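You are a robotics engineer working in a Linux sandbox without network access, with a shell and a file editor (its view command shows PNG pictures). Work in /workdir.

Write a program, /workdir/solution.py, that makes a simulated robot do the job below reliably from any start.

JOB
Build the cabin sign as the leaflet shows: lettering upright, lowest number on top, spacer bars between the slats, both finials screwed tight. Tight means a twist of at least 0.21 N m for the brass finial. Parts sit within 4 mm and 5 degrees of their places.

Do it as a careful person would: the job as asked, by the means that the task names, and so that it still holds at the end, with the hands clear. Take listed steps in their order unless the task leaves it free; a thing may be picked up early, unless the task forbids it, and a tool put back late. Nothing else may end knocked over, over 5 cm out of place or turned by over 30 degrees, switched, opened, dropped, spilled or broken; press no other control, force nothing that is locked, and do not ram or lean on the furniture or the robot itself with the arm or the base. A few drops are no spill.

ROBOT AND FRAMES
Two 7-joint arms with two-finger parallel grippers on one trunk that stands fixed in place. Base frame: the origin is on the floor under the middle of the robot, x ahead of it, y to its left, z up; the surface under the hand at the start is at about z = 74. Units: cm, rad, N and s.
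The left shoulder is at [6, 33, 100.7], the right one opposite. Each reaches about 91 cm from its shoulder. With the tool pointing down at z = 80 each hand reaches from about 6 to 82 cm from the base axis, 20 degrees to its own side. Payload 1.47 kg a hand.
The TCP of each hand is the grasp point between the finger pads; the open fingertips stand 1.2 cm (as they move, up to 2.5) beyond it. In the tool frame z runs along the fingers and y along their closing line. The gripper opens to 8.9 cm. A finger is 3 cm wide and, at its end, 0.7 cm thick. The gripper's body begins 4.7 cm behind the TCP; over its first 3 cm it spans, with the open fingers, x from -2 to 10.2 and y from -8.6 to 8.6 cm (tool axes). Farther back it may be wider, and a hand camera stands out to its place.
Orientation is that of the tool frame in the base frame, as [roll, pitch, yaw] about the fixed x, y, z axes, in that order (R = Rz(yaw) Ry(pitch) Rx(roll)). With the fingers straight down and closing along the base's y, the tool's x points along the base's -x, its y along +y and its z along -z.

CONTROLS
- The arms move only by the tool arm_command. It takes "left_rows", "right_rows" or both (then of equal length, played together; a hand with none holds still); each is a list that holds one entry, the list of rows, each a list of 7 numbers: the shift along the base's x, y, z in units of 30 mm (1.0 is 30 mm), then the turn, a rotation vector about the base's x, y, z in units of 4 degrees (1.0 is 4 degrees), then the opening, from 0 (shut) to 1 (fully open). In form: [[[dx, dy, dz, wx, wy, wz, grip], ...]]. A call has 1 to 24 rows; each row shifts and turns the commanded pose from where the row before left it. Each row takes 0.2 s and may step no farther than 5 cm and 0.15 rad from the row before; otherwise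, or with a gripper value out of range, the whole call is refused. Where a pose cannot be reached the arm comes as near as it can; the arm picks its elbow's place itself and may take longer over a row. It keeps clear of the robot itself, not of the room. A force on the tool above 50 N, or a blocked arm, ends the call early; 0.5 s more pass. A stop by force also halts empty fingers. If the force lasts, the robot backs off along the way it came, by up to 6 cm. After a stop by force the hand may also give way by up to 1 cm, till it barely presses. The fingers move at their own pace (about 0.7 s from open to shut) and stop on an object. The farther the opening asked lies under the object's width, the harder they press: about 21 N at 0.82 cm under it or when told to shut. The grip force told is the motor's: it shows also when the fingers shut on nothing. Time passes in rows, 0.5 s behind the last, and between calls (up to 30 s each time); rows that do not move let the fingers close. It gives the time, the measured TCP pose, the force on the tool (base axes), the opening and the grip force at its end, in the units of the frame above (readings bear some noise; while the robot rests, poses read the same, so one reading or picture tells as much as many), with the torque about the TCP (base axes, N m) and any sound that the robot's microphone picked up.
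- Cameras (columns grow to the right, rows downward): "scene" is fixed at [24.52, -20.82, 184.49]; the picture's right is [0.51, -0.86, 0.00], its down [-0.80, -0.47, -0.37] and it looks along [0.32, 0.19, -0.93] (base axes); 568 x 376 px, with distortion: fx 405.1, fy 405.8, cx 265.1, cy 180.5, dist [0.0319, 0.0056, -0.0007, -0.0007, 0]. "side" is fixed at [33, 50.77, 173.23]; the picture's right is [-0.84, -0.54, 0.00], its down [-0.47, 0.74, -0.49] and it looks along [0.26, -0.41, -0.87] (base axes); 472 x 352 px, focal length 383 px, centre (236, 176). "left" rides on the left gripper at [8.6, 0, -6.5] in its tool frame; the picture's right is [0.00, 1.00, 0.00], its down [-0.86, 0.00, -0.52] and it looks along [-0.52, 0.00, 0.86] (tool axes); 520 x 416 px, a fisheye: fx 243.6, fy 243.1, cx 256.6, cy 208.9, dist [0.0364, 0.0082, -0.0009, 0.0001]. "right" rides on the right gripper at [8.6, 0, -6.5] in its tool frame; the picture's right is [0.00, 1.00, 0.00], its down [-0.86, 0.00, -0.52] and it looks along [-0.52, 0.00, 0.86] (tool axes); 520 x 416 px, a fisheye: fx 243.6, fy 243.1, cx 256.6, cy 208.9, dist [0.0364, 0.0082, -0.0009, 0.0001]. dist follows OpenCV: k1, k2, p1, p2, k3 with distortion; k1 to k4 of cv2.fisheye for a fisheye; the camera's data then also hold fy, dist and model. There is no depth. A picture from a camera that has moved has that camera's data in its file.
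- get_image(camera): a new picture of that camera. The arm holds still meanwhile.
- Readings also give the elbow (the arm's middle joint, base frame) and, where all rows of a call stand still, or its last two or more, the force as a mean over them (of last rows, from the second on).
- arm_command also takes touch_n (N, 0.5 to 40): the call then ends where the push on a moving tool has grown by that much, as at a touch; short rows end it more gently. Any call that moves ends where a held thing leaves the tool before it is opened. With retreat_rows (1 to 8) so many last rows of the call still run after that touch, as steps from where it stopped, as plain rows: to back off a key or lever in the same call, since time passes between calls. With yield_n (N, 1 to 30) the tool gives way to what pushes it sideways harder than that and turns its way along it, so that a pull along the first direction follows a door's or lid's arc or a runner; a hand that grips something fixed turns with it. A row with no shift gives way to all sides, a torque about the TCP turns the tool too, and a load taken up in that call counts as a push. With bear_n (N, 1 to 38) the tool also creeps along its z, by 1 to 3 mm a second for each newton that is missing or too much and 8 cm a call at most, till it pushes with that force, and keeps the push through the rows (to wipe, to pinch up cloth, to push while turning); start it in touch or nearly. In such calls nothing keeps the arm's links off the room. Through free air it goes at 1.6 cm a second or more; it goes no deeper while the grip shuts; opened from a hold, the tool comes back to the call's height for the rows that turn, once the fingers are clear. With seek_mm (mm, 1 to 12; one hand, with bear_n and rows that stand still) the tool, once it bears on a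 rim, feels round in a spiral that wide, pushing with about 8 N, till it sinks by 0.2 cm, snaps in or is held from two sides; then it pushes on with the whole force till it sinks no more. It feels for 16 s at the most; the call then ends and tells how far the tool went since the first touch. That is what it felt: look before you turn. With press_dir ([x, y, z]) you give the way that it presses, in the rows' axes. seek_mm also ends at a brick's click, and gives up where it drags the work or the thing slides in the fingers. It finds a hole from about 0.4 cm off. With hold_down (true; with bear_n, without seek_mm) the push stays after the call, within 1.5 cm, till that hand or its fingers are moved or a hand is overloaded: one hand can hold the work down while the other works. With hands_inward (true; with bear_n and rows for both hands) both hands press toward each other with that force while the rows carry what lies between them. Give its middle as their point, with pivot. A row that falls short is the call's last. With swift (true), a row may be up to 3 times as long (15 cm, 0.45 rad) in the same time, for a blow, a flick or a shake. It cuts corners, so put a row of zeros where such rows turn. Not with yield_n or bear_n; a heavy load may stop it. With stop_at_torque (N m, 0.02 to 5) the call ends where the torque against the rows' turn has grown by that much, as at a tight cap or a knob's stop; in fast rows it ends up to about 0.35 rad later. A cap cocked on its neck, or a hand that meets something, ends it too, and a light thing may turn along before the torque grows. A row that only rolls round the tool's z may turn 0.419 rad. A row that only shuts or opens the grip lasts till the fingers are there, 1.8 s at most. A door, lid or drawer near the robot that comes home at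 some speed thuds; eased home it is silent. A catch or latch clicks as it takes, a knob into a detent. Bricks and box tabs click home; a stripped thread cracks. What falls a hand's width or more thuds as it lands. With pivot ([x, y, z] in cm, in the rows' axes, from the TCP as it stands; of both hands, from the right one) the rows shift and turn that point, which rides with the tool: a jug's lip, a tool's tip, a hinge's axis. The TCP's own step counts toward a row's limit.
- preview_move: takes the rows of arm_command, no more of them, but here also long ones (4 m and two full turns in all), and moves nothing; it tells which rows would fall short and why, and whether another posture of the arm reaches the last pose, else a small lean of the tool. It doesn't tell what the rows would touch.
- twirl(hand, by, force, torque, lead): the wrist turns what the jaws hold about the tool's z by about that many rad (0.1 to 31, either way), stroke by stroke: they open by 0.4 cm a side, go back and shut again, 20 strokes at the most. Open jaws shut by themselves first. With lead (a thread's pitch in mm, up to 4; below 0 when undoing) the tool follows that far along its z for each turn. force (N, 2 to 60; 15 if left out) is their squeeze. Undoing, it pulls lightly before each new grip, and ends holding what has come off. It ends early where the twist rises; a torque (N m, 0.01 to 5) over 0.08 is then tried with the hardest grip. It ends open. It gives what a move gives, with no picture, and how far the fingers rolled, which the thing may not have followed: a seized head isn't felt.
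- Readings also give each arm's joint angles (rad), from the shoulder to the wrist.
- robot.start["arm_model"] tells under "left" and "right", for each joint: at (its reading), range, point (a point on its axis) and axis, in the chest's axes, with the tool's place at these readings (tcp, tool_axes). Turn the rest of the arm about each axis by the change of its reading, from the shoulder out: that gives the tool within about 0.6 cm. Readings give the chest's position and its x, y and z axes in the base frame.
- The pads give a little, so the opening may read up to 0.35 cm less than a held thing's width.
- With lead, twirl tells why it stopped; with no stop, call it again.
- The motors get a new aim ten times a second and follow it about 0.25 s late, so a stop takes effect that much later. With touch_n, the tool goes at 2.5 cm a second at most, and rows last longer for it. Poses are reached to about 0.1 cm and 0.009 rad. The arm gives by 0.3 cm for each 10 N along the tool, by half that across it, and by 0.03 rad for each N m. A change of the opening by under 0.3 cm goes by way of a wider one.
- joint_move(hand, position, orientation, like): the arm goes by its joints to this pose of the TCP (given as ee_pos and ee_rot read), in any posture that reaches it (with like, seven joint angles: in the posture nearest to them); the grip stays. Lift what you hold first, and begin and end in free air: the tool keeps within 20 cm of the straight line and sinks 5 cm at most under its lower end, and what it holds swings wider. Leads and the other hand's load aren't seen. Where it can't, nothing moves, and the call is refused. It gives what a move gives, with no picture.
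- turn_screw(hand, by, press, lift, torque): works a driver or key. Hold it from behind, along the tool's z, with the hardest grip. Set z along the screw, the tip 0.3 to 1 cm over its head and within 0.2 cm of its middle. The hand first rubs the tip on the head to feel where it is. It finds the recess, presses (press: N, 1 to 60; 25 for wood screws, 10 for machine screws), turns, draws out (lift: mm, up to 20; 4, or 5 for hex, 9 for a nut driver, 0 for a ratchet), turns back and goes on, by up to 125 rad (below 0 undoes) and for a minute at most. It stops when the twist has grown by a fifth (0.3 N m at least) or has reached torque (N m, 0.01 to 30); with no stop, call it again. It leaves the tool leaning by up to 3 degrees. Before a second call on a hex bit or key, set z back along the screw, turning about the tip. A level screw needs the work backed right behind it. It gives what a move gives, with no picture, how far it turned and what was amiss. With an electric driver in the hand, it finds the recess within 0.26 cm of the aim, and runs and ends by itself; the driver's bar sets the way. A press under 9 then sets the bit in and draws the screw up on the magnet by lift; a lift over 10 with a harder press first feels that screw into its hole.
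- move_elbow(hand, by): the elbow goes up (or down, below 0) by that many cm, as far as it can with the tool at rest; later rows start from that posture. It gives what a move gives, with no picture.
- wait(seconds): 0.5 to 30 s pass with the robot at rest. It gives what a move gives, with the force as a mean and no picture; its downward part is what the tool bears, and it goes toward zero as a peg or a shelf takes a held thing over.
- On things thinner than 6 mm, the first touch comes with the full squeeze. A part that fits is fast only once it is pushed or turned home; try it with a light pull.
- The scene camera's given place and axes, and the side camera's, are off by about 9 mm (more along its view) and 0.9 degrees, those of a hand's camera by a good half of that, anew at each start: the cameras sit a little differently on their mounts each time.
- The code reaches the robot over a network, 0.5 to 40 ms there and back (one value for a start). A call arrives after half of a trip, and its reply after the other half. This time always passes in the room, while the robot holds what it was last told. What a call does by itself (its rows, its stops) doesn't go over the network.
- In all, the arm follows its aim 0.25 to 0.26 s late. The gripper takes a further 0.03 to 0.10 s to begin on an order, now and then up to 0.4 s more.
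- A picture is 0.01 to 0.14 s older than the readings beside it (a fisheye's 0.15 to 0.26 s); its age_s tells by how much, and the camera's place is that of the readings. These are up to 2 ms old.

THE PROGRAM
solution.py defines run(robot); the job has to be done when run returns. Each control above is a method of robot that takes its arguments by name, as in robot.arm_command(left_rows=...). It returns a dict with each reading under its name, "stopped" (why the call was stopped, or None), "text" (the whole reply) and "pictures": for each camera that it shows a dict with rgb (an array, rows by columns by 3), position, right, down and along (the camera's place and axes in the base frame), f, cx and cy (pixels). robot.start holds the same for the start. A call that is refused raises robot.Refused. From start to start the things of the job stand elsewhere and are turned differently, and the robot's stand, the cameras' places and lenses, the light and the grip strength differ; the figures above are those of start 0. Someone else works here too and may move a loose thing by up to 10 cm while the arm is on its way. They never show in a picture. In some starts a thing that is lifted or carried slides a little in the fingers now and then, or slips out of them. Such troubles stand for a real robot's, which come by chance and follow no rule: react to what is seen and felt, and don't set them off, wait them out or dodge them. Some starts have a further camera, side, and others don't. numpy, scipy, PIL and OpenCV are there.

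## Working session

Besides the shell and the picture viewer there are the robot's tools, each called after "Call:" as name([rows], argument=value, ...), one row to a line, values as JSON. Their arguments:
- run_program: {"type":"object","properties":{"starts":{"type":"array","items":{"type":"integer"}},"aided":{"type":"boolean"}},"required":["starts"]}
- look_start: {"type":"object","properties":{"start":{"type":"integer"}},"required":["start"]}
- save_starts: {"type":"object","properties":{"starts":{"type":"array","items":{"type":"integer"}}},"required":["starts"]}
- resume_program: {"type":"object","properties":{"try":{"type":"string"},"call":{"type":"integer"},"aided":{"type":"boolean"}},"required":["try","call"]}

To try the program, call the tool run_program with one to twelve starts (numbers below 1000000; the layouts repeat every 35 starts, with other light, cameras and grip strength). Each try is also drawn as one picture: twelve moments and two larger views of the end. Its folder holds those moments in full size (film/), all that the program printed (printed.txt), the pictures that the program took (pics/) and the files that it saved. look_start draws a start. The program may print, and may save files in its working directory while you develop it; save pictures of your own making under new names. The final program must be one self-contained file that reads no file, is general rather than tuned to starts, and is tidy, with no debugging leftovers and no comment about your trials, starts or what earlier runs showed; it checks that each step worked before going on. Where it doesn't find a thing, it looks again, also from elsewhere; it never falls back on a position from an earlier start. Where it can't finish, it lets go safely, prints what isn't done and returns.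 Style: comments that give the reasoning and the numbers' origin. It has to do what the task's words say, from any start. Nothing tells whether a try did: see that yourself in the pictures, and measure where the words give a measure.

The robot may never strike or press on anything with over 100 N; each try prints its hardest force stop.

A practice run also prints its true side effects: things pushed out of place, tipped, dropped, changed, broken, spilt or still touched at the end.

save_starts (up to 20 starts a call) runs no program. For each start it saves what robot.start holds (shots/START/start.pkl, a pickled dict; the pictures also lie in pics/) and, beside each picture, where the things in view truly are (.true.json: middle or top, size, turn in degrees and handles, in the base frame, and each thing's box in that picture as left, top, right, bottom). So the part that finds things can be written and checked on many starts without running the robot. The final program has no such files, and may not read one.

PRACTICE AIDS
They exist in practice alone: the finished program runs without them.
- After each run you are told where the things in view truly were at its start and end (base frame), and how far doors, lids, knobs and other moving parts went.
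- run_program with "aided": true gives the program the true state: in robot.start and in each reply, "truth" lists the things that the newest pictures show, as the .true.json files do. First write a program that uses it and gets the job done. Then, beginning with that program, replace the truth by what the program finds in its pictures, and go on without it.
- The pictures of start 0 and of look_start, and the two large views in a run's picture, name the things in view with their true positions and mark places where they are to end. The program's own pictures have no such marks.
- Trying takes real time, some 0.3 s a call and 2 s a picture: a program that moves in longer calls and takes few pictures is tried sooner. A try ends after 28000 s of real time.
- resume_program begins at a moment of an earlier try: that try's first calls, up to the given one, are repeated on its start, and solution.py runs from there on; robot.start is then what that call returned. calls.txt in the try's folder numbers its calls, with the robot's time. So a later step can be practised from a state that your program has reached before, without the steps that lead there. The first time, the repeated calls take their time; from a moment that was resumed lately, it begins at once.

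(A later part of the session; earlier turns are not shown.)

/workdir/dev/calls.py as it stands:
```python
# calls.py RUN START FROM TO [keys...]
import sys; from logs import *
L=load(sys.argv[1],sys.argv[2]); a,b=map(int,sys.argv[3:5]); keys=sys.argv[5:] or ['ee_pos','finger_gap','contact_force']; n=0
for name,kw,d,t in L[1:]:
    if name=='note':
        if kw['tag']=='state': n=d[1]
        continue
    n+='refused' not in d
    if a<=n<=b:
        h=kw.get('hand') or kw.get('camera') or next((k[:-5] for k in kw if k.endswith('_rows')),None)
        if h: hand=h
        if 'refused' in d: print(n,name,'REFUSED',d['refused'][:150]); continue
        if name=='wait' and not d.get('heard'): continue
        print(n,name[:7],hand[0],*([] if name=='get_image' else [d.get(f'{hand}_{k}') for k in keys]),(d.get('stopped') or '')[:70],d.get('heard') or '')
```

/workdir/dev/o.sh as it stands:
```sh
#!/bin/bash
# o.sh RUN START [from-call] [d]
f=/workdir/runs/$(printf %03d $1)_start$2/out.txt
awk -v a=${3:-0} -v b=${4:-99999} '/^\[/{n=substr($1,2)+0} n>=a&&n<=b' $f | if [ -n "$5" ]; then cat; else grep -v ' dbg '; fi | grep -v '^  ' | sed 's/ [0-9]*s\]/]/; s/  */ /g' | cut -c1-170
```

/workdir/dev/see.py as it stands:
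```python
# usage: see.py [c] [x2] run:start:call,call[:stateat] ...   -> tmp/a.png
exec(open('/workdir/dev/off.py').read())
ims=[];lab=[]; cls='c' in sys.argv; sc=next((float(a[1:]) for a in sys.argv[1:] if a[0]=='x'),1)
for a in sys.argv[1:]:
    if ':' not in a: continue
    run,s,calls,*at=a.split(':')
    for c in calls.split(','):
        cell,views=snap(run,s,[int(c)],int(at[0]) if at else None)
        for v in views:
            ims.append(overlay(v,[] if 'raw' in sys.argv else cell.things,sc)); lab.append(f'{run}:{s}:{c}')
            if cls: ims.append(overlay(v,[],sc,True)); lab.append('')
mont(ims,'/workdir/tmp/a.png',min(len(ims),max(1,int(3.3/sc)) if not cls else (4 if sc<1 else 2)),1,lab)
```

Call:
run_program(starts=[55,56,57,59,60,63,64,66,67,69,74,76])

```text
start 55: the program ran to its end; ended at 1448 s after 726 calls; force stops 0; side effects: none; picture: runs/028_start55/film.png
truly, at the start (base frame, cm): sign plinth middle [40.7, -6.3, 75.8], turned -103.0 degrees; grooved post middle [40.9, -50.4, 76.1], turned 80.0 degrees; grooved post middle [63.2, -11.7, 75.7], turned 167.0 degrees; blue name slat middle [37.3, -40.0, 76.6], turned -180.0 degrees; spacer bar middle [31.5, 32.8, 76.0], turned -169.0 degrees; red name slat middle [37.3, -30.8, 76.6], turned -180.0 degrees; spacer bar middle [36.6, 27.4, 76.2], turned 179.0 degrees; black name slat middle [37.3, -44.6, 76.6], turned -180.0 degrees; spacer bar middle [36.5, 23.8, 76.2], turned 179.0 degrees; green name slat middle [37.3, -35.4, 76.6], turned -180.0 degrees; top rail middle [55.9, -2.2, 74.6], turned 88.0 degrees; brass finial middle [54.2, 31.6, 76.9], turned -14.0 degrees; brass finial middle [53.0, 23.5, 76.9], turned 89.0 degrees; slat board middle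 [40.8, -37.7, 75.5], turned -90.0 degrees; spacer board middle [40.0, 23.7, 74.8], turned -91.0 degrees; cabin sign leaflet middle [71.2, 24.6, 87.3], turned -90.0 degrees
truly, at the end (base frame, cm): sign plinth middle [40.7, -6.3, 75.8], turned -103.0 degrees; grooved post middle [43.6, 6.3, 86.7], turned -106.0 degrees; grooved post middle [37.8, -19.0, 86.7], turned 74.0 degrees; blue name slat middle [40.7, -6.4, 79.4], turned -103.0 degrees; spacer bar middle [40.7, -6.3, 86.6], turned -103.0 degrees; red name slat middle [40.7, -6.3, 84.2], turned -103.0 degrees; spacer bar middle [40.7, -6.3, 91.4], turned -103.0 degrees; black name slat middle [40.7, -6.3, 89.0], turned -103.0 degrees; spacer bar middle [40.7, -6.3, 81.8], turned -103.0 degrees; green name slat middle [40.7, -6.4, 93.8], turned -103.0 degrees; top rail middle [40.7, -6.4, 96.4], turned 77.0 degrees; brass finial middle [43.6, 6.3, 99.1], turned 4.0 degrees; brass finial middle [37.8, -19.0, 99.1], turned 69.0 degrees; green plaque middle [12.1, -80.0, 95.7], turned -180.0 degrees; slat board middle [40.8, -37.7, 75.5], turned -90.0 degrees
[99] the post is not seen to sit in its place
[129] the post has slipped out of the fingers
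[161] the right hand did not get hold of the post
[184] the right hand did not get hold of the post
[305] the spacer has slipped out of the fingers
[308] stopped in row 1 (right hand): the held thing left the tool; the commanded pose is now the measured one
[560] the rail has slipped out of the fingers
[660] the finial did not go in; trying again
[681] the finial is tightened to 0.33 N m
[721] the finial is tightened to 0.33 N m
[724] the sign is built
[726] end; cpu 218 s, wall 1647 s

start 56: the program ran to its end; ended at 1102 s after 536 calls; force stops 0; side effects: none; picture: runs/028_start56/film.png
truly, at the start (base frame, cm): sign plinth middle [69.9, 7.5, 75.8], turned -86.0 degrees; grooved post middle [66.9, -37.5, 75.7], turned 110.0 degrees; grooved post middle [83.6, -9.9, 76.2], turned 109.0 degrees; blue name slat middle [57.3, -25.0, 76.6], turned 180.0 degrees; spacer bar middle [57.7, 46.3, 76.2], turned 178.0 degrees; red name slat middle [57.3, -15.8, 76.6], turned 180.0 degrees; spacer bar middle [57.6, 42.7, 76.2], turned 178.0 degrees; black name slat middle [57.3, -29.6, 76.6], turned 180.0 degrees; spacer bar middle [57.5, 39.1, 76.2], turned 178.0 degrees; green name slat middle [57.3, -20.4, 76.6], turned 180.0 degrees; top rail middle [60.7, 33.2, 76.2], turned 178.0 degrees; brass finial middle [74.2, 44.7, 76.9], turned 88.0 degrees; brass finial middle [73.9, 38.5, 76.9], turned 88.0 degrees; spacer board middle [60.9, 39.0, 74.8], turned -92.0 degrees
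truly, at the end (base frame, cm): sign plinth middle [61.2, 10.4, 75.8], turned -124.0 degrees; grooved post middle [53.9, -0.3, 86.7], turned 53.0 degrees; grooved post middle [68.5, 21.1, 86.7], turned -127.0 degrees; blue name slat middle [61.2, 10.4, 79.4], turned -124.0 degrees; spacer bar middle [61.2, 10.4, 91.4], turned -124.0 degrees; red name slat middle [61.2, 10.4, 84.2], turned -124.0 degrees; spacer bar middle [61.2, 10.4, 86.6], turned 56.0 degrees; black name slat middle [61.2, 10.5, 89.0], turned -124.0 degrees; spacer bar middle [61.1, 10.4, 81.8], turned 56.0 degrees; green name slat middle [61.2, 10.4, 93.8], turned -124.0 degrees; top rail middle [61.1, 10.4, 96.4], turned 56.0 degrees; brass finial middle [68.5, 21.1, 99.1], turned -63.0 degrees; brass finial middle [53.9, -0.3, 99.1], turned -139.0 degrees; green plaque middle [32.0, -65.0, 95.7], turned 180.0 degrees
truly, parts that move: lacquer spray button slides from 0 (shut) to 3 (open) mm: -0 at the start, -0 to -0 on the way, -0 at the end
[48] drawing the plinth 18 cm nearer
[94] the post did not go in; trying again
[490] the finial is tightened to 0.33 N m
[530] the finial is tightened to 0.31 N m
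[533] the sign is built
[536] end; cpu 138 s, wall 1316 s

start 57: the program ran to its end; ended at 1102 s after 516 calls; force stops 0; side effects: none; picture: runs/028_start57/film.png
truly, at the start (base frame, cm): sign plinth middle [50.0, 4.3, 75.8], turned 81.0 degrees; grooved post middle [76.7, -14.6, 75.7], turned -148.0 degrees; grooved post middle [82.2, -40.6, 75.7], turned 163.0 degrees; blue name slat middle [55.0, -29.0, 76.6], turned 178.0 degrees; spacer bar middle [58.4, 42.3, 76.2], turned 174.0 degrees; red name slat middle [55.3, -19.8, 76.6], turned 178.0 degrees; spacer bar middle [58.0, 38.7, 76.2], turned 174.0 degrees; black name slat middle [54.9, -33.6, 76.6], turned 178.0 degrees; spacer bar middle [57.7, 35.1, 76.2], turned 174.0 degrees; green name slat middle [55.2, -24.4, 76.6], turned 178.0 degrees; top rail middle [60.6, 29.0, 76.2], turned 174.0 degrees; brass finial middle [74.7, 39.7, 76.9], turned 84.0 degrees; brass finial middle [74.1, 33.5, 76.9], turned 84.0 degrees; spacer board middle [61.2, 34.8, 74.8], turned -96.0 degrees; slat board middle [58.6, -26.8, 75.5], turned -92.0 degrees
truly, at the end (base frame, cm): sign plinth middle [50.0, 4.3, 75.8], turned 81.0 degrees; grooved post middle [48.0, -8.5, 86.7], turned 79.0 degrees; grooved post middle [51.9, 17.2, 86.7], turned -102.0 degrees; blue name slat middle [50.0, 4.4, 79.4], turned -98.0 degrees; spacer bar middle [50.0, 4.2, 91.4], turned 82.0 degrees; red name slat middle [50.0, 4.3, 84.2], turned -98.0 degrees; spacer bar middle [50.0, 4.3, 86.6], turned 82.0 degrees; black name slat middle [50.0, 4.3, 89.0], turned -98.0 degrees; spacer bar middle [50.0, 4.4, 81.8], turned -98.0 degrees; green name slat middle [50.0, 4.3, 93.8], turned -98.0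 degrees; top rail middle [49.9, 4.2, 96.4], turned 81.0 degrees; brass finial middle [51.9, 17.1, 99.1], turned -82.0 degrees; brass finial middle [48.1, -8.5, 99.1], turned -115.0 degrees; green plaque middle [32.1, -70.0, 95.7], turned -180.0 degrees
[70] the post did not go in; trying again
[469] the finial is tightened to 0.33 N m
[510] the finial is tightened to 0.33 N m
[513] the sign is built
[516] end; cpu 137 s, wall 1344 s

start 59: the program ran to its end; ended at 1206 s after 605 calls; force stops 0; side effects: none; picture: runs/028_start59/film.png
truly, at the start (base frame, cm): sign plinth middle [59.1, 4.4, 75.8], turned -155.0 degrees; grooved post middle [57.9, -39.9, 76.2], turned 81.0 degrees; grooved post middle [81.4, -12.3, 75.7], turned -141.0 degrees; blue name slat middle [57.3, -30.0, 76.6], turned -180.0 degrees; spacer bar middle [58.7, 41.2, 76.2], turned 178.0 degrees; red name slat middle [57.3, -20.8, 76.6], turned -180.0 degrees; spacer bar middle [58.5, 37.6, 76.2], turned 178.0 degrees; black name slat middle [57.3, -34.6, 76.6], turned -180.0 degrees; spacer bar middle [58.4, 34.0, 76.2], turned 178.0 degrees; green name slat middle [57.3, -25.4, 76.6], turned -180.0 degrees; top rail middle [61.6, 28.1, 76.2], turned 178.0 degrees; brass finial middle [75.1, 39.5, 76.9], turned 88.0 degrees; brass finial middle [74.9, 33.3, 76.9], turned 88.0 degrees; spacer board middle [61.9, 33.9, 74.8], turned -92.0 degrees
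truly, at the end (base frame, cm): sign plinth middle [56.9, 5.8, 75.8], turned -132.0 degrees; grooved post middle [48.2, -3.9, 86.7], turned 45.0 degrees; grooved post middle [65.6, 15.5, 86.7], turned -135.0 degrees; blue name slat middle [56.9, 5.8, 79.4], turned -132.0 degrees; spacer bar middle [56.9, 5.8, 91.4], turned 49.0 degrees; red name slat middle [57.0, 5.8, 84.2], turned -131.0 degrees; spacer bar middle [56.9, 5.8, 86.6], turned -131.0 degrees; black name slat middle [57.0, 5.8, 89.0], turned -131.0 degrees; spacer bar middle [56.9, 5.8, 81.8], turned -131.0 degrees; green name slat middle [56.9, 5.8, 93.8], turned -131.0 degrees; top rail middle [57.0, 5.8, 96.4], turned 48.0 degrees; brass finial middle [48.2, -3.9, 99.1], turned 70.0 degrees; brass finial middle [65.6, 15.5, 99.1], turned 97.0 degrees; green plaque middle [32.1, -70.0, 95.7], turned -180.0 degrees
truly, parts that move: lacquer spray button slides from 0 (shut) to 3 (open) mm: -0 at the start, -0 to -0 on the way, -0 at the end
[43] drawing the plinth 3 cm nearer
[64] drawing the plinth 8 cm nearer
[101] the right hand did not get hold of the post
[209] the post is not seen to sit in its place
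[282] the spacer did not go in; trying again
[535] the finial did not go in; trying again
[556] the finial is tightened to 0.33 N m
[599] the finial is tightened to 0.33 N m
[602] the sign is built
[604] end; cpu 161 s, wall 1473 s

start 60: the program ran to its end; ended at 1587 s after 769 calls; force stops 0; side effects: none; picture: runs/028_start60/film.png
truly, at the start (base frame, cm): sign plinth middle [50.8, -8.4, 75.8], turned -146.0 degrees; grooved post middle [36.5, -55.7, 75.7], turned -38.0 degrees; grooved post middle [46.9, -48.5, 85.3], turned 110.0 degrees; blue name slat middle [46.2, -39.1, 76.6], turned 175.0 degrees; spacer bar middle [47.6, 29.5, 76.2], turned -179.0 degrees; red name slat middle [47.0, -29.9, 76.6], turned 175.0 degrees; spacer bar middle [47.7, 25.9, 76.2], turned -179.0 degrees; black name slat middle [45.8, -43.6, 76.6], turned 175.0 degrees; spacer bar middle [47.7, 22.3, 76.2], turned -179.0 degrees; green name slat middle [46.6, -34.5, 76.6], turned 175.0 degrees; top rail middle [53.0, 13.3, 76.1], turned 8.0 degrees; brass finial middle [66.0, 28.2, 76.9], turned -156.0 degrees; brass finial middle [64.2, 22.6, 76.9], turned 91.0 degrees; spacer board middle [51.2, 22.4, 74.8], turned -89.0 degrees; slat board middle [49.9, -37.1, 75.5], turned -95.0 degrees; cabin sign leaflet middle [80.6, 25.8, 87.3], turned -88.0 degrees
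truly, at the end (base frame, cm): sign plinth middle [49.0, -8.1, 75.8], turned -140.0 degrees; grooved post middle [39.1, -16.5, 86.7], turned 37.0 degrees; grooved post middle [58.9, 0.3, 86.7], turned -143.0 degrees; blue name slat middle [49.0, -8.2, 79.4], turned -139.0 degrees; spacer bar middle [49.0, -8.1, 91.4], turned -139.0 degrees; red name slat middle [49.0, -8.1, 84.2], turned -139.0 degrees; spacer bar middle [48.9, -8.2, 86.6], turned -139.0 degrees; black name slat middle [49.0, -8.1, 89.0], turned -139.0 degrees; spacer bar middle [48.9, -8.2, 81.8], turned -139.0 degrees; green name slat middle [48.9, -8.1, 93.8], turned -139.0 degrees; top rail middle [48.9, -8.1, 96.4], turned 41.0 degrees; brass finial middle [39.1, -16.5, 99.1], turned 31.0 degrees; brass finial middle [58.9, 0.3, 99.1], turned -31.0 degrees; green plaque middle [22.1, -80.0, 95.7], turned -180.0 degrees
[99] drawing the plinth 3 cm nearer
[225] the post is not seen to sit in its place
[421] the left hand did not get hold of the finial
[467] the rail has been moved to a free spot
[467] no hand can draw the spacer out
[609] the finial has slipped out of the fingers
[611] stopped in row 1 (left hand): the held thing left the tool; the commanded pose is now the measured one
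[681] the finial is tightened to 0.33 N m
[705] the finial has been moved to a free spot
[725] the finial has been moved to a free spot
[764] the finial is tightened to 0.33 N m
[767] the sign is built
[769] end; cpu 325 s, wall 1866 s

start 63: the program ran to its end; ended at 1114 s after 542 calls; force stops 0; side effects: none; picture: runs/028_start63/film.png
truly, at the start (base frame, cm): sign plinth middle [39.6, 6.6, 75.8], turned 171.0 degrees; grooved post middle [46.5, -8.8, 75.7], turned 68.0 degrees; grooved post middle [32.1, -42.2, 76.1], turned 111.0 degrees; blue name slat middle [36.2, -29.6, 76.6], turned 173.0 degrees; spacer bar middle [36.8, 40.6, 76.2], turned -174.0 degrees; red name slat middle [37.4, -20.5, 76.6], turned 173.0 degrees; spacer bar middle [37.2, 37.0, 76.2], turned -174.0 degrees; black name slat middle [35.6, -34.1, 76.6], turned 173.0 degrees; spacer bar middle [37.5, 33.4, 76.2], turned -174.0 degrees; green name slat middle [36.8, -25.0, 76.6], turned 173.0 degrees; top rail middle [41.6, 28.0, 76.2], turned -174.0 degrees; brass finial middle [53.3, 41.2, 76.9], turned 96.0 degrees; brass finial middle [54.0, 35.1, 76.9], turned 96.0 degrees; slat board middle [39.9, -27.8, 75.5], turned -97.0 degrees; spacer board middle [41.0, 33.7, 74.8], turned -84.0 degrees; cabin sign leaflet middle [70.7, 32.5, 87.3], turned -92.0 degrees
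truly, at the end (base frame, cm): sign plinth middle [39.6, 6.6, 75.8], turned 171.0 degrees; grooved post middle [52.4, 4.6, 86.7], turned 168.0 degrees; grooved post middle [26.8, 8.6, 86.7], turned -12.0 degrees; blue name slat middle [39.7, 6.6, 79.4], turned 171.0 degrees; spacer bar middle [39.6, 6.6, 91.4], turned 171.0 degrees; red name slat middle [39.6, 6.6, 84.2], turned 171.0 degrees; spacer bar middle [39.7, 6.6, 86.6], turned 171.0 degrees; black name slat middle [39.6, 6.6, 89.0], turned 171.0 degrees; spacer bar middle [39.7, 6.6, 81.8], turned 171.0 degrees; green name slat middle [39.7, 6.6, 93.8], turned 171.0 degrees; top rail middle [39.7, 6.6, 96.4], turned 171.0 degrees; brass finial middle [26.9, 8.6, 99.1], turned 82.0 degrees; brass finial middle [52.4, 4.7, 99.1], turned 82.0 degrees; green plaque middle [12.0, -70.0, 95.7], turned 180.0 degrees; slat board middle [39.9, -27.8, 75.5], turned -97.0 degrees; spacer board middle [41.0, 33.7, 74.8], turned -84.0 degrees
[53] the post has slipped out of the fingers
[146] the post did not go in; trying again
[163] no camera can get a view
[495] the finial is tightened to 0.33 N m
[537] the finial is tightened to 0.33 N m
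[540] the sign is built
[542] end; cpu 161 s, wall 1376 s

start 64: the program ran to its end; ended at 1206 s after 609 calls; force stops 0; side effects: none; picture: runs/028_start64/film.png
truly, at the start (base frame, cm): sign plinth middle [58.7, 0.1, 75.8], turned -48.0 degrees; grooved post middle [65.1, -42.4, 76.1], turned 68.0 degrees; grooved post middle [84.3, -31.7, 75.7], turned -156.0 degrees; blue name slat middle [57.3, -30.0, 76.6], turned -180.0 degrees; spacer bar middle [57.9, 40.8, 76.2], turned -175.0 degrees; red name slat middle [57.3, -20.8, 76.6], turned -180.0 degrees; spacer bar middle [58.3, 37.2, 76.2], turned -175.0 degrees; black name slat middle [57.3, -34.6, 76.6], turned -180.0 degrees; spacer bar middle [58.6, 33.7, 76.2], turned -175.0 degrees; green name slat middle [57.3, -25.4, 76.6], turned -180.0 degrees; top rail middle [62.6, 28.2, 76.2], turned -175.0 degrees; brass finial middle [74.5, 41.4, 76.9], turned 95.0 degrees; brass finial middle [75.0, 35.2, 76.9], turned 95.0 degrees; slat board middle [60.8, -27.7, 75.5], turned -90.0 degrees; spacer board middle [62.1, 34.0, 74.8], turned -85.0 degrees
truly, at the end (base frame, cm): sign plinth middle [50.1, 3.0, 75.8], turned -83.0 degrees; grooved post middle [51.6, -9.9, 86.7], turned 94.0 degrees; grooved post middle [48.5, 15.9, 86.7], turned -87.0 degrees; blue name slat middle [50.1, 2.9, 79.4], turned -83.0 degrees; spacer bar middle [50.0, 3.0, 91.4], turned 97.0 degrees; red name slat middle [50.0, 3.0, 84.2], turned -83.0 degrees; spacer bar middle [50.0, 2.9, 86.6], turned 97.0 degrees; black name slat middle [50.0, 3.0, 89.0], turned -83.0 degrees; spacer bar middle [50.1, 2.9, 81.8], turned 97.0 degrees; green name slat middle [50.0, 3.1, 93.8], turned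 -83.0 degrees; top rail middle [50.0, 3.1, 96.4], turned 97.0 degrees; brass finial middle [48.5, 15.9, 99.1], turned 102.0 degrees; brass finial middle [51.6, -9.9, 99.1], turned -106.0 degrees; green plaque middle [32.1, -70.0, 95.7], turned -180.0 degrees; lacquer spray can middle [-2.0, -67.0, 103.8], turned -180.0 degrees
truly, parts that move: lacquer spray button slides from 0 (shut) to 3 (open) mm: -0 at the start, -0 to -0 on the way, -0 at the end
[45] drawing the plinth 16 cm nearer
[184] the post is not seen to sit in its place
[396] the spacer did not go in; trying again
[405] the spacer did not go in; trying again
[414] the spacer did not go in; trying again
[425] the spacer did not go in; trying again
[562] the finial is tightened to 0.33 N m
[602] the finial is tightened to 0.33 N m
[605] the sign is built
[608] end; cpu 157 s, wall 1430 s

start 66: the program ran to its end; ended at 1168 s after 551 calls; force stops 0; side effects: none; picture: runs/028_start66/film.png
truly, at the start (base frame, cm): sign plinth middle [47.5, 7.1, 75.8], turned -171.0 degrees; grooved post middle [42.4, -14.4, 75.7], turned 38.0 degrees; grooved post middle [69.8, -23.0, 75.7], turned 20.0 degrees; blue name slat middle [45.2, -34.9, 76.6], turned 174.0 degrees; spacer bar middle [48.8, 36.4, 76.2], turned 175.0 degrees; red name slat middle [46.1, -25.7, 76.6], turned 174.0 degrees; spacer bar middle [48.5, 32.9, 76.2], turned 175.0 degrees; black name slat middle [44.8, -39.5, 76.6], turned 174.0 degrees; spacer bar middle [48.1, 29.3, 76.2], turned 175.0 degrees; green name slat middle [45.7, -30.3, 76.6], turned 174.0 degrees; top rail middle [51.1, 23.2, 76.2], turned 175.0 degrees; brass finial middle [65.1, 34.0, 76.9], turned 85.0 degrees; brass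 finial middle [64.6, 27.8, 76.9], turned 85.0 degrees; spacer board middle [51.6, 29.0, 74.8], turned -95.0 degrees; slat board middle [48.9, -32.9, 75.5], turned -96.0 degrees
truly, at the end (base frame, cm): sign plinth middle [47.5, 7.1, 75.8], turned -171.0 degrees; grooved post middle [60.4, 9.1, 86.7], turned -174.0 degrees; grooved post middle [34.7, 5.0, 86.7], turned 6.0 degrees; blue name slat middle [47.6, 7.1, 79.4], turned -171.0 degrees; spacer bar middle [47.6, 7.0, 91.4], turned -171.0 degrees; red name slat middle [47.5, 7.0, 84.2], turned -171.0 degrees; spacer bar middle [47.5, 7.0, 86.6], turned -171.0 degrees; black name slat middle [47.6, 7.1, 89.0], turned -171.0 degrees; spacer bar middle [47.6, 7.1, 81.8], turned -171.0 degrees; green name slat middle [47.6, 7.0, 93.8], turned 9.0 degrees; top rail middle [47.5, 7.0, 96.4], turned -171.0 degrees; brass finial middle [60.4, 9.1, 99.1], turned 103.0 degrees; brass finial middle [34.7, 5.0, 99.1], turned -116.0 degrees; green plaque middle [22.1, -75.0, 95.7], turned -180.0 degrees
[94] the post is not where it was
[143] there is no room to draw the slat 18 out
[479] the finial is tightened to 0.33 N m
[482] the finial is not seen to sit in its place
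[504] the finial is tightened to 0.33 N m
[546] the finial is tightened to 0.33 N m
[549] the sign is built
[551] end; cpu 265 s, wall 1619 s

start 67: the program ran to its end; ended at 1332 s after 652 calls; force stops 0; side effects: none; picture: runs/028_start67/film.png
truly, at the start (base frame, cm): sign plinth middle [60.7, 6.8, 75.8], turned -160.0 degrees; grooved post middle [48.0, -13.2, 75.7], turned 105.0 degrees; grooved post middle [54.0, -42.6, 76.2], turned 129.0 degrees; blue name slat middle [57.3, -30.0, 76.6], turned -180.0 degrees; spacer bar middle [54.5, 41.4, 76.2], turned 177.0 degrees; red name slat middle [57.3, -20.8, 76.6], turned -180.0 degrees; spacer bar middle [58.1, 37.7, 76.2], turned -176.0 degrees; black name slat middle [57.3, -34.6, 76.6], turned -180.0 degrees; spacer bar middle [58.3, 34.1, 76.2], turned -176.0 degrees; green name slat middle [57.3, -25.4, 76.6], turned -180.0 degrees; top rail middle [62.2, 28.5, 76.2], turned -176.0 degrees; brass finial middle [74.4, 41.3, 76.9], turned 94.0 degrees; brass finial middle [74.8, 35.1, 76.9], turned 94.0 degrees; spacer board middle [61.8, 34.3, 74.8], turned -86.0 degrees; slat board middle [60.8, -27.7, 75.5], turned -90.0 degrees
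truly, at the end (base frame, cm): sign plinth middle [56.8, 6.8, 75.8], turned -133.0 degrees; grooved post middle [48.0, -2.8, 86.7], turned 44.0 degrees; grooved post middle [65.6, 16.4, 86.7], turned -136.0 degrees; blue name slat middle [56.8, 6.8, 79.4], turned -132.0 degrees; spacer bar middle [56.8, 6.8, 86.6], turned -132.0 degrees; red name slat middle [56.8, 6.8, 84.2], turned -132.0 degrees; spacer bar middle [56.8, 6.7, 91.4], turned -132.0 degrees; black name slat middle [56.9, 6.9, 89.0], turned -132.0 degrees; spacer bar middle [56.8, 6.8, 81.8], turned 48.0 degrees; green name slat middle [56.9, 6.9, 93.8], turned -132.0 degrees; top rail middle [56.8, 6.8, 96.4], turned -132.0 degrees; brass finial middle [48.0, -2.8, 99.1], turned -79.0 degrees; brass finial middle [65.6, 16.4, 99.1], turned -73.0 degrees; green plaque middle [32.1, -70.0, 95.7], turned -180.0 degrees
truly, parts that move: lacquer spray button slides from 0 (shut) to 3 (open) mm: -0 at the start, -0 to -0 on the way, -0 at the end
[47] drawing the plinth 5 cm nearer
[68] drawing the plinth 8 cm nearer
[114] the post did not go in; trying again
[130] no camera can get a view
[204] the post is not seen to sit in its place
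[456] the rail has slipped out of the fingers
[488] the rail has slipped out of the fingers
[582] the finial did not go in; trying again
[603] the finial is tightened to 0.33 N m
[647] the finial is tightened to 0.33 N m
[650] the sign is built
[652] end; cpu 178 s, wall 1539 s

start 69: the program ran to its end; ended at 1378 s after 680 calls; force stops 0; side effects: none; picture: runs/028_start69/film.png
truly, at the start (base frame, cm): sign plinth middle [45.5, 6.7, 75.8], turned 79.0 degrees; grooved post middle [76.4, -4.4, 85.3], turned 157.0 degrees; grooved post middle [73.3, 4.7, 75.7], turned -115.0 degrees; blue name slat middle [52.3, -25.0, 76.6], turned 180.0 degrees; spacer bar middle [52.5, 47.3, 76.2], turned 178.0 degrees; red name slat middle [52.3, -15.8, 76.6], turned 180.0 degrees; spacer bar middle [52.3, 43.7, 76.2], turned 178.0 degrees; black name slat middle [58.5, -35.8, 75.0], turned 169.0 degrees; spacer bar middle [52.2, 40.1, 76.2], turned 178.0 degrees; green name slat middle [52.3, -20.4, 76.6], turned 180.0 degrees; top rail middle [55.4, 34.2, 76.2], turned 178.0 degrees; brass finial middle [68.9, 45.6, 76.9], turned 88.0 degrees; brass finial middle [68.7, 39.4, 76.9], turned 88.0 degrees; spacer board middle [55.7, 40.0, 74.8], turned -92.0 degrees; slat board middle [55.8, -22.7, 75.5], turned -90.0 degrees
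truly, at the end (base frame, cm): sign plinth middle [45.5, 6.7, 75.8], turned 79.0 degrees; grooved post middle [47.8, 19.5, 86.7], turned -101.0 degrees; grooved post middle [43.1, -6.1, 86.7], turned 76.0 degrees; blue name slat middle [45.5, 6.9, 79.4], turned -100.0 degrees; spacer bar middle [45.5, 6.7, 91.4], turned 80.0 degrees; red name slat middle [45.5, 6.7, 84.2], turned -100.0 degrees; spacer bar middle [45.5, 6.8, 86.6], turned 80.0 degrees; black name slat middle [45.5, 6.6, 89.0], turned 80.0 degrees; spacer bar middle [45.5, 6.7, 81.8], turned -100.0 degrees; green name slat middle [45.5, 6.7, 93.8], turned -100.0 degrees; top rail middle [45.4, 6.7, 96.4], turned -101.0 degrees; brass finial middle [43.1, -6.1, 99.1], turned -114.0 degrees; brass finial middle [75.3, 19.9, 75.4], turned 94.0 degrees; cabin sign leaflet middle [85.6, 39.3, 87.3], turned -86.0 degrees; spacer board middle [55.7, 40.0, 74.8], turned -92.0 degrees; slat board middle [55.8, -22.7, 75.5], turned -90.0 degrees
truly, parts that move: lacquer spray button slides from 0 (shut) to 3 (open) mm: -0 at the start, -0 to -0 on the way, -0 at the end
[447] the finial has slipped out of the fingers
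[509] the finial is tightened to 0.33 N m
[512] there is no room to draw the finial out
[534] there is no room to draw the finial out
[555] there is no room to draw the finial out
[576] there is no room to draw the finial out
[597] there is no room to draw the finial out
[618] there is no room to draw the finial out
[638] there is no room to draw the finial out
[659] there is no room to draw the finial out
[680] there is no room to draw the finial out
[680] CRASH RuntimeError('dev cap')
[680] end; cpu 406 s, wall 1678 s

start 74: the program ran to its end; ended at 617 s after 330 calls; force stops 0; side effects: none; picture: runs/028_start74/film.png
truly, at the start (base frame, cm): sign plinth middle [57.3, -6.2, 75.8], turned -173.0 degrees; grooved post middle [32.3, -12.9, 76.2], turned -110.0 degrees; grooved post middle [63.3, -26.7, 75.7], turned 9.0 degrees; blue name slat middle [35.0, -27.6, 76.6], turned 177.0 degrees; spacer bar middle [38.3, 41.1, 76.2], turned -180.0 degrees; red name slat middle [35.4, -18.4, 76.6], turned 177.0 degrees; spacer bar middle [38.3, 37.5, 76.2], turned -180.0 degrees; black name slat middle [34.8, -32.2, 76.6], turned 177.0 degrees; spacer bar middle [38.3, 33.9, 76.2], turned -180.0 degrees; green name slat middle [35.2, -23.0, 76.6], turned 177.0 degrees; top rail middle [41.8, 28.1, 76.2], turned -180.0 degrees; brass finial middle [54.5, 41.4, 76.9], turned -46.0 degrees; brass finial middle [54.8, 33.9, 76.9], turned 90.0 degrees; spacer board middle [41.8, 33.9, 74.8], turned -90.0 degrees; slat board middle [38.6, -25.4, 75.5], turned -93.0 degrees; cabin sign leaflet middle [71.7, 32.8, 87.3], turned -85.0 degrees
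truly, at the end (base frame, cm): sign plinth middle [41.8, -7.1, 75.8], turned -177.0 degrees; grooved post middle [29.2, -15.5, 76.5], turned -95.0 degrees; grooved post middle [63.3, -26.7, 75.7], turned 9.0 degrees; blue name slat middle [35.0, -27.9, 76.6], turned 178.0 degrees; spacer bar middle [38.3, 41.1, 76.2], turned -180.0 degrees; red name slat middle [35.3, -18.8, 76.6], turned 178.0 degrees; spacer bar middle [38.3, 37.5, 76.2], turned -180.0 degrees; black name slat middle [34.8, -32.5, 76.6], turned 178.0 degrees; spacer bar middle [38.3, 33.9, 76.2], turned -180.0 degrees; green name slat middle [35.1, -23.3, 76.6], turned 178.0 degrees; top rail middle [41.8, 28.1, 76.2], turned -180.0 degrees; brass finial middle [54.5, 41.4, 76.9], turned -46.0 degrees; brass finial middle [54.8, 33.9, 76.9], turned 90.0 degrees; green plaque middle [12.1, -70.0, 95.7], turned -180.0 degrees; spacer board middle [41.8, 33.9, 74.8], turned -90.0 degrees; slat board middle [38.5, -25.7, 75.5], turned -92.0 degrees
[86] drawing the plinth 16 cm nearer
[164] the post is nowhere to be seen
[238] the post is nowhere to be seen
[283] the post is nowhere to be seen
[328] the post is nowhere to be seen
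[328] giving up, since the same step has been tried again and again; not fitted: post, post, slat 18, spacer, slat 16, spacer, slat 14, spacer, slat 12, rai
[330] end; cpu 195 s, wall 954 s

start 76: the program ran to its end; ended at 1198 s after 588 calls; force stops 0; side effects: none; picture: runs/028_start76/film.png
truly, at the start (base frame, cm): sign plinth middle [63.4, 8.1, 75.8], turned 73.0 degrees; grooved post middle [42.5, -4.9, 85.3], turned -86.0 degrees; grooved post middle [79.3, -25.0, 75.7], turned -165.0 degrees; blue name slat middle [52.3, -25.0, 76.6], turned -180.0 degrees; spacer bar middle [52.3, 45.5, 76.2], turned 180.0 degrees; red name slat middle [52.3, -15.8, 76.6], turned -180.0 degrees; spacer bar middle [52.3, 41.9, 76.2], turned 180.0 degrees; black name slat middle [52.3, -29.6, 76.6], turned -180.0 degrees; spacer bar middle [52.3, 38.3, 76.2], turned 180.0 degrees; green name slat middle [52.3, -20.4, 76.6], turned -180.0 degrees; top rail middle [42.3, 16.6, 75.5], turned -102.0 degrees; brass finial middle [68.1, 45.4, 76.9], turned 73.0 degrees; brass finial middle [68.8, 38.3, 76.9], turned 90.0 degrees; slat board middle [55.8, -22.7, 75.5], turned -90.0 degrees; spacer board middle [55.8, 38.3, 74.8], turned -90.0 degrees
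truly, at the end (base frame, cm): sign plinth middle [59.5, 5.7, 75.8], turned 61.0 degrees; grooved post middle [53.2, -5.6, 86.7], turned 58.0 degrees; grooved post middle [65.8, 17.0, 86.7], turned -122.0 degrees; blue name slat middle [59.4, 5.6, 79.4], turned -119.0 degrees; spacer bar middle [59.5, 5.7, 91.4], turned -119.0 degrees; red name slat middle [59.5, 5.7, 84.2], turned -119.0 degrees; spacer bar middle [59.5, 5.7, 86.6], turned -119.0 degrees; black name slat middle [59.5, 5.8, 89.0], turned -119.0 degrees; spacer bar middle [59.4, 5.6, 81.8], turned -119.0 degrees; green name slat middle [59.5, 5.8, 93.8], turned 61.0 degrees; top rail middle [59.5, 5.8, 96.4], turned -119.0 degrees; brass finial middle [53.2, -5.6, 99.1], turned 77.0 degrees; brass finial middle [65.8, 17.0, 99.1], turned 98.0 degrees; green plaque middle [27.0, -65.0, 95.7], turned 180.0 degrees; lacquer spray can middle [-7.0, -62.0, 103.8], turned 180.0 degrees
truly, parts that move: lacquer spray button slides from 0 (shut) to 3 (open) mm: -0 at the start, -0 to -0 on the way, -0 at the end
[50] drawing the plinth 5 cm nearer
[61] the left hand fell short of a pose
[73] drawing the plinth 3 cm nearer
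[85] the left hand fell short of a pose
[185] the post is not seen to sit in its place
[255] the spacer did not go in; trying again
[537] the finial is tightened to 0.33 N m
[581] the finial is tightened to 0.33 N m
[584] the sign is built
[587] end; cpu 148 s, wall 1415 s
```

```bash
cd /workdir; dev/o.sh 28 74 0 170 d | grep -v 'dbg ->\|dbg pull\|dbg track\|dbg text' | grep 'post\|towed\|pinch\|groove' | cut -c1-150 | head -24; cd dev; export OMP_NUM_THREADS=1; python calls.py 28 74 0 135 | grep get_ima | awk '{printf "%s%s ",$1,$3}'
```

```text
[29] dbg post [ 0.3 0.02 -0.02 0.28 0.09 -1.09 -0.33 0.26 0.24 0.31 0.23 0.15 0.12 0.19 -0.06 0.2 0.01 -0.41 -0.05 0.03 -0.04 0.08 0.03 0.26 0.25 0.02
[29] dbg post [ 0.3 0.48 0.39 0.17 -0.53 0.29 0.42 0.11 -0.18 -0.4 -0.74 0.02 0.13 0.08 -0.01 -0.26 -0.56 0.07 0.02 0.3 0.41 0.12 0.39 0.34 0.42 0.36 
[29] dbg post [ 0.29 0.13 0.08 0.04 -0.23 -0.01 -0.06 -0.05 0.19 0.28 0.18 0.09 0.06 0.08 0.19 0.15 0.11 0.13 -0.37 -0.02 0.1 0.15 -0.01 -1.01 -0.52]
[86] dbg groove [-0.1 0. 0. -0.22] [4.54 0. 0. 0.26] tenon -0.0
[86] dbg groove [-0.03 -0.09 0. 0. ] [2.66 0.71 0. 0. ] tenon 0.84
[86] == checkpoint post
[96] pinched 2.87 2.85 [-1.2 0.56 0.36]
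[97] towed [ 0.43 -0.06 -0.69] 2.87 [ 8.5 -0.1 -0.5] [ 0.09 -0.01 0.16]
[110] towed from [44.43 -7.7 ] [70.25 -4.62] aim [28.43 -7.7 ] [54.39 -6.14] got [28.88 -7.75] [54.84 -6.31]
[121] dbg post [ 0.35 0.03 -0.01 0.05 0.08 0.07 0.05 0.09 0.09 -0.61 0.07 0.12 0.06 -0.15 -0.03 0.03 -0.12 0.02 0. -0.04 0.05 -0. -0.01 0.06 0.01]
[131] dbg post [ 0.35 -0.05 0.01 0.03 -0.01 -0.08 -0.06 0.1 0. -0.03 -0.05 0.11 -0.01 0.1 0.11 0.12 0.09 0.14 0.17 -0.28 0.02 -0.04 -0. -0.25 -0.1 ]
[131] review post [65.94 18.37 77.82] False lost post
[164] dbg post [ 0.35 0.13 0.16 0.09 0.14 0.08 0.14 0.04 0.09 -0.01 -0.05 0.06 0.06 -0.09 -0.15 -0.02 -0.07 -0.01 -0.16 -0.02 0.14 0.01 0.11 0.01 0.02
[164] review post [65.94 18.37 77.82] False lost post
[164] the post is nowhere to be seen
4l 7l 11l 14l 17l 20l 23r 26r 29r 32l 36l 39l 42l 45l 48r 51r 54l 57l 60l 63l 66r 69r 72r 75r 78r 82l 86l 91r 103r 106r 110r 114l 118l 121l 124l 127l 131l 134l 
```

```bash
cd /workdir/dev; export OMP_NUM_THREADS=1; ./o.sh 28 74 0 86 d | grep -v 'dbg ->\|dbg pull\|dbg track\|dbg text\|groove' | cut -c1-110 | tail -22; python see.py c x0.8 28:74:23,26,29:91
```

```text
[29] dbg red [0.3 0.55 0.13 0.18 0.08 0.2 0.12 0.02 0.13 0.02 0.13 0.09 0.02 0.22 0.16 0.31 0.2 0.55 0.09 0.19
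[29] dbg green [ 0.3 0.28 0.03 0.01 0.09 0.33 0.07 0.09 -0.18 0.11 -0.07 -0.05 -0.03 0.35 0.1 0.28 0.33 0.37 0
[29] dbg blue [ 0.3 0.45 0.36 0.12 0.28 0.2 -0.34 0.21 0.12 0.16 0.05 -0.07 0.3 0.31 -0.04 0.01 -0.05 0.4 0.46
[29] dbg finial [ 0.3 0.25 0.15 0.15 0.16 0.18 0.17 0.15 0.15 0.15 0.31 -0.03 -0. 0.09 -0.09 0. -0.34 0.04 0.0
 -0.04 0.16 0.14 -0.26 0.25 0.02 0.29 0.21 0.02 0.18 0.04 -0.04 0.06 -0. 0.32 0.09 0.03 0.25]
[29] dbg finial [ 0.3 0.2 0.02 0.05 0.08 0.02 0.04 0.05 -0.01 0.01 0.26 -0.07 -0.05 -0.01 0.01 -0.37 -0.14 -0.
[29] dbg spacer [0.3 0.78]
[29] dbg spacer [0.3 0.73]
[29] dbg spacer [0.3 0.78]
[29] dbg rail [ 0.3 0.34 0.25 0.3 -0.31 0.24 0.24 0.07 -1. 0.3 0.21 0.24 -0.45 0.24 -0.08 -0.12 -0.26 0.23 -0.
[29] dbg post [ 0.3 0.02 -0.02 0.28 0.09 -1.09 -0.33 0.26 0.24 0.31 0.23 0.15 0.12 0.19 -0.06 0.2 0.01 -0.41 -
[29] dbg post [ 0.3 0.48 0.39 0.17 -0.53 0.29 0.42 0.11 -0.18 -0.4 -0.74 0.02 0.13 0.08 -0.01 -0.26 -0.56 0.07
[29] dbg black [ 0.3 -1.89 -1.29 -1.41 -0.96 -1.81 0.24 -1.8 -0.51 0.13 0.09 0.16 0.15 0.32 -1.18 0.22 0.24 0.
[29] dbg green [ 0.39 0.3 0.09 0.06 0.07 0.13 0.06 -0.39 0.08]
[29] dbg post [ 0.29 0.13 0.08 0.04 -0.23 -0.01 -0.06 -0.05 0.19 0.28 0.18 0.09 0.06 0.08 0.19 0.15 0.11 0.13 
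[29] dbg black [-0.84 -1.86 -1.31 -2.17 -1.36 0.09 0.19 -0.83 -1.81 0.14 0.22 -0.34 0.14 0.39 -0.72 0.25 -1.28
[39] dbg spacer board [0.35 0.04 0.03 0.02 0.01 0.09 0.05 0.2 0.31]
[39] review spacer board [41.34 5.15 0. ] False lost spacer board
[72] dbg spacer board [ 0.35 0.61 0.49 0.12 0.62 0.1 0.61 0.14 0.43 0.61 0.06 -0.03 -0.02 0.48 0.34 0.15 0.62]
[72] review spacer board [ 38.73 -25.52 74.4 ] True lost
[86] == checkpoint post
[86] drawing the plinth 16 cm nearer
```

View /workdir/tmp/a.png

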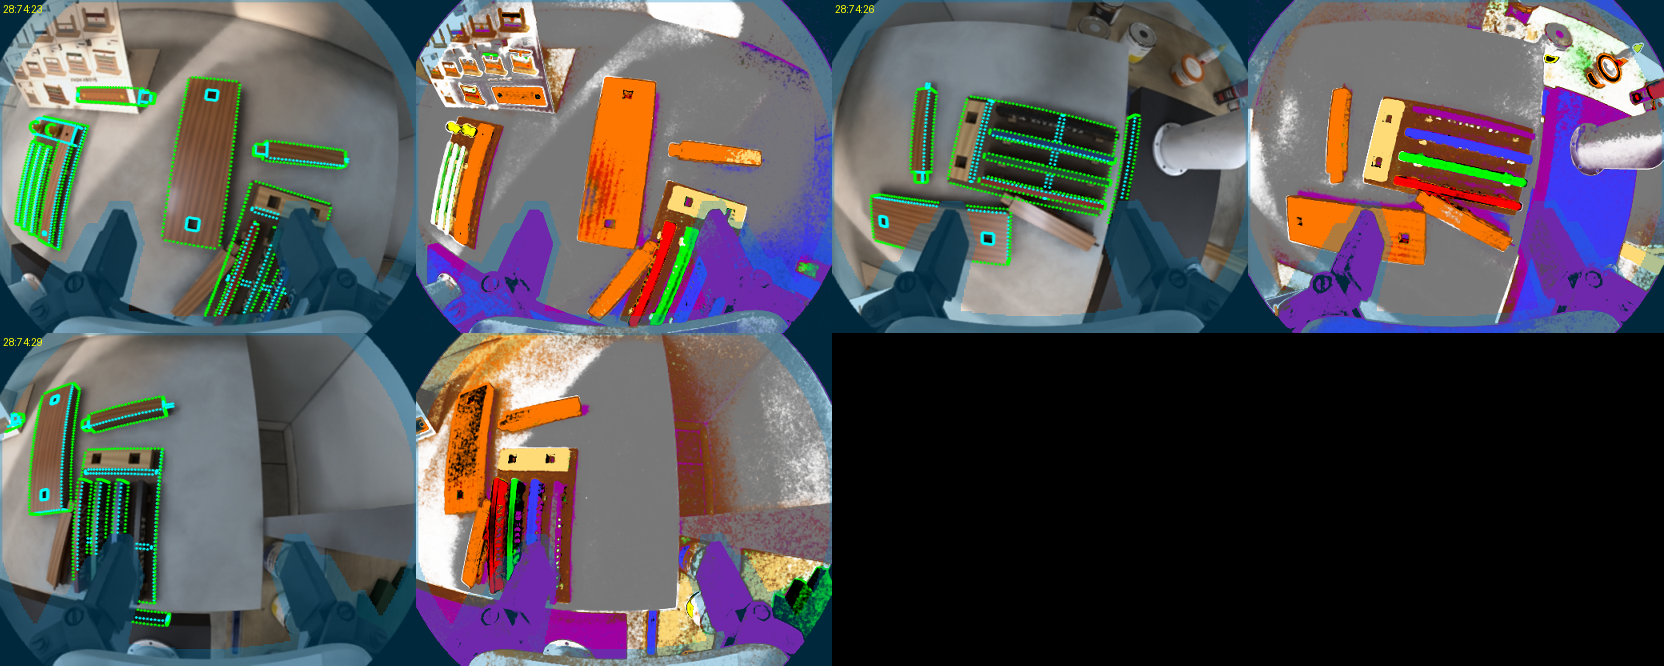

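```bash
cd /workdir; dev/o.sh 28 74 0 29 d | grep 'board\|plinth' | cut -c1-140; sed -n '1,99p' src/h_find.py; ls dev
```

```text
[8] dbg slat board [-1. 0.69 0.69 0.69 0.44 0.62 0.69 -0.04 0.69 0.69 0.69 0. 0.16 0.68 0. 0.42 0.43]
[8] dbg spacer board [-1. 0.07 0.07 0.08 0.08 0.24 0.09 0.08 0.08 0.25 0.25 0.25 0.23 0.19 0.24 0.19 0.24 0.28 0.31 0.26 0.33 0.07 0.25]
[8] dbg plinth [-1. 0.54 0.27 0.21 0.18 0.54 0.54 0.54 0.31 0.32 0.52 0.31 0.54 0.33 0.01 0.3 0.15 0.54 0.32]
[29] dbg slat board [-1. 0.26 0.65 0.3 0.65 0.51 0.64 0.66 0.19 0.68 0.14 -0. 0.56 -0.03 0.63 0.68 0.54]
[29] dbg spacer board [-1. 0.46 0.55 0.3 0.31 0.08 0.09 0.05 0.06 0.55 0.55 0.08 0.42 0.55 0.55 0.34 0.33 0.35 0.56 0.27 0.55 0.18 0.55]
[29] dbg plinth [-1. 0.58 0.21 0.18 0.24 0.51 0.25 0.53 0.58 0.41 0.51 0.29 0.57 0.58 0.39 0.58 0.56 0.58 0.56]
[29] dbg slat board [0.3 0.68 0.68 0.15 0.68 0.5 0.5 0.47 0.68 0.5 0.47 0.03 0.5 0.68 0.68 0.68 0.67]
[29] dbg spacer board [0.3 0.07 0.05 0.04 0.07 0.05 0.06 0.05 0.05]
[29] dbg plinth [0.3 0.75]


# --------------------------------------------------------------------------------------
# Finding a thing from nothing: by its colour in several pictures, then by its edges.
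# --------------------------------------------------------------------------------------
RANDOM = np.random.default_rng(0)
# A board is covered by what lies on it, so it is sought as all of these together.
COVERED = {"slat board": ("board", "pine", "red", "green", "blue"),
           "spacer board": ("board", "pine", "cream", "brass")}
HEAVY = ("plinth", *COVERED)  # these always lie flat on the table


class Hull:
    """Tells how likely points in space are inside something of a colour: such points have
    that colour in every picture. Pixels that show known things of the colour don't count."""

    def __init__(self, kind, views, known):
        colours = COVERED.get(kind, [SHAPES[kind].colour])
        alike = [thing for thing in known if kind in COVERED or thing.shape.colour in colours]
        self.views, self.maps = views, []
        for view in views:
            fresh = (view.free > 60) & (view.depth(view.boxes(alike, 0.3)) > 500)
            fresh = cv2.resize(fresh.astype(np.float32), view.camera.size)
            chance = sum(view.chance[colour] for colour in colours)
            if kind in SLATS:  # with its cream lettering
                chance += view.chance["cream"] * np.minimum(4 * cv2.blur(chance, (15, 15)), 1)
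            self.maps.append(np.dstack([fresh * chance, fresh]))

    def __call__(self, points):
        total = sum(sample(both, view.project(points)) for view, both in zip(self.views, self.maps))
        return (total[..., 0] / np.maximum(total[..., 1] + 0.2, 2)) ** 2

    def seeds(self, heights, allowed, radius):
        """Likely points on the rays of pixels of the colour, at these heights, but for those
        amid a patch wider than the radius."""
        points = []
        for view, both in zip(self.views, self.maps):
            rays = view.camera.rays @ view.T[:3, :3].T
            rays = rays[(cv2.resize(both[..., 0], view.free.shape[::-1]) > 0.5) & (rays[..., 2] < -0.2)]
            if len(rays):
                rays = RANDOM.choice(rays, len(heights))
                points += list(view.eye + rays * ((heights - view.eye[2]) / rays[:, 2])[:, None])
        points = np.reshape(points, (-1, 3))
        points = points[allowed(points)]
        points = points[self(points) > 0.3]
        around = radius * np.array([heading(k * np.pi / 3) for k in range(6)])
        return points[self(points) - self(points[:, None] + around).mean(1) > 0.25]


def probes(kind):
    """For a thing lying along x: points inside it, beside it and beyond its ends."""
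    length, width = np.sort(SHAPES[kind].half)[:0:-1]
    if kind in SLATS:
        width = 1.2  # between standing and lying flat
    xs = np.linspace(-1, 1, 11) * max(length - 0.5, 0.5)
    rows = np.linspace(-1, 1, 3) * (width - 0.8) if width > 1.5 else [0]
    return (np.array([(x, y, 0) for x in xs for y in rows]),
            np.array([(x, side * (width + 1.3), 0) for x in xs[1::2] for side in (-1, 1)]),
            np.array([(end * (length + 1.2), y, 0) for end in (-1, 1) for y in rows]))


def candidates(kind, hull, allowed, count):
    """The best few places for a thing, as poses with x along it: lines through pairs of
    likely points, bred for a few generations."""
    flat = kind in HEAVY
    half = np.sort(SHAPES[kind].half)
    lowest = TABLE_Z + half[0]
    seeds = hull.seeds(lowest + (0 if flat else 22) * RANDOM.random(2500) ** 3, allowed, half[1] + 3)
    if len(seeds) < 2:
        return []
    a, b = RANDOM.choice(seeds, 80000), RANDOM.choice(seeds, 80000)
    fitting = np.flatnonzero((norm(a - b) > 0.8 * half[2]) & (norm(a - b) < 2 * half[2]))[:2500]
    lines = np.stack([(a + b) / 2, unit(a - b)], 1)[fitting]
    inside, beside, beyond = probes(kind)
    spots = np.vstack([inside, beside, beyond])
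    worth = np.concatenate([np.full(len(group), share / len(group))
                            for group, share in ((inside, 1), (beside, -0.8), (beyond, -0.25))])
    for spread in (1.5, 1.2, 0.9, 0.6, 0.4, 0.25, 0.15, 0):
        middle, along = lines[:, None, 0], lines[:, None, 1]
        across = unit(np.cross(Z + 0.01 * X, along))
        score = hull(middle + spots[:, :1] * along + spots[:, 1:2] * across) @ worth
        score -= np.maximum(lowest - 0.3 - middle[:, 0, 2] + half[2] * np.abs(along[:, 0, 2]), 0)
        best = []
        while len(best) < (3 * count if spread > 0.5 else count) and score.max(initial=-1) > 0.1:
            best.append(lines[score.argmax()])
            off = lines[:, 0] - best[-1][0]
            score[(norm(np.cross(off, best[-1][1])) < half[1] + 0.7) & (norm(off) < half[2] / 2 + 2)
                  & (half[2] * norm(np.cross(lines[:, 1], best[-1][1])) < 4)] = -1
        if not best or not spread:
            return [pose(middle, axes(np.cross(along, np.cross(Z + 0.01 * X, along)), along))
                    for middle, along in best]
        noise = RANDOM.normal(0, spread, (len(best), 30, 2, 3)) * [1, 1, 0 if flat else 0.7]
        noise[:, 0], noise[:, :, 1] = 0, noise[:, :, 1] / half[2]
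        noise *= RANDOM.random((len(best), 30, 2, 1))
        lines = np.array(best)[:, None] + noise
        lines[:, 1:, 0] += lines[:, 1:, 1] * RANDOM.normal(0, spread, (len(best), 29, 1))
        lines = lines.reshape(-1, 2, 3)
        lines[:, 1] = unit(lines[:, 1])

ba.py
base.py
build.py
calls.py
colours.py
det.py
dims.py
ed.py
fake.py
fit0.py
gmm.py
hooks.py
label.py
logs.py
mont.py
o.sh
off.py
rec.py
relabel.py
rerun.py
see.py
show.py
surv.py
text.py
truth.py
xarm.py
zoom.py
```

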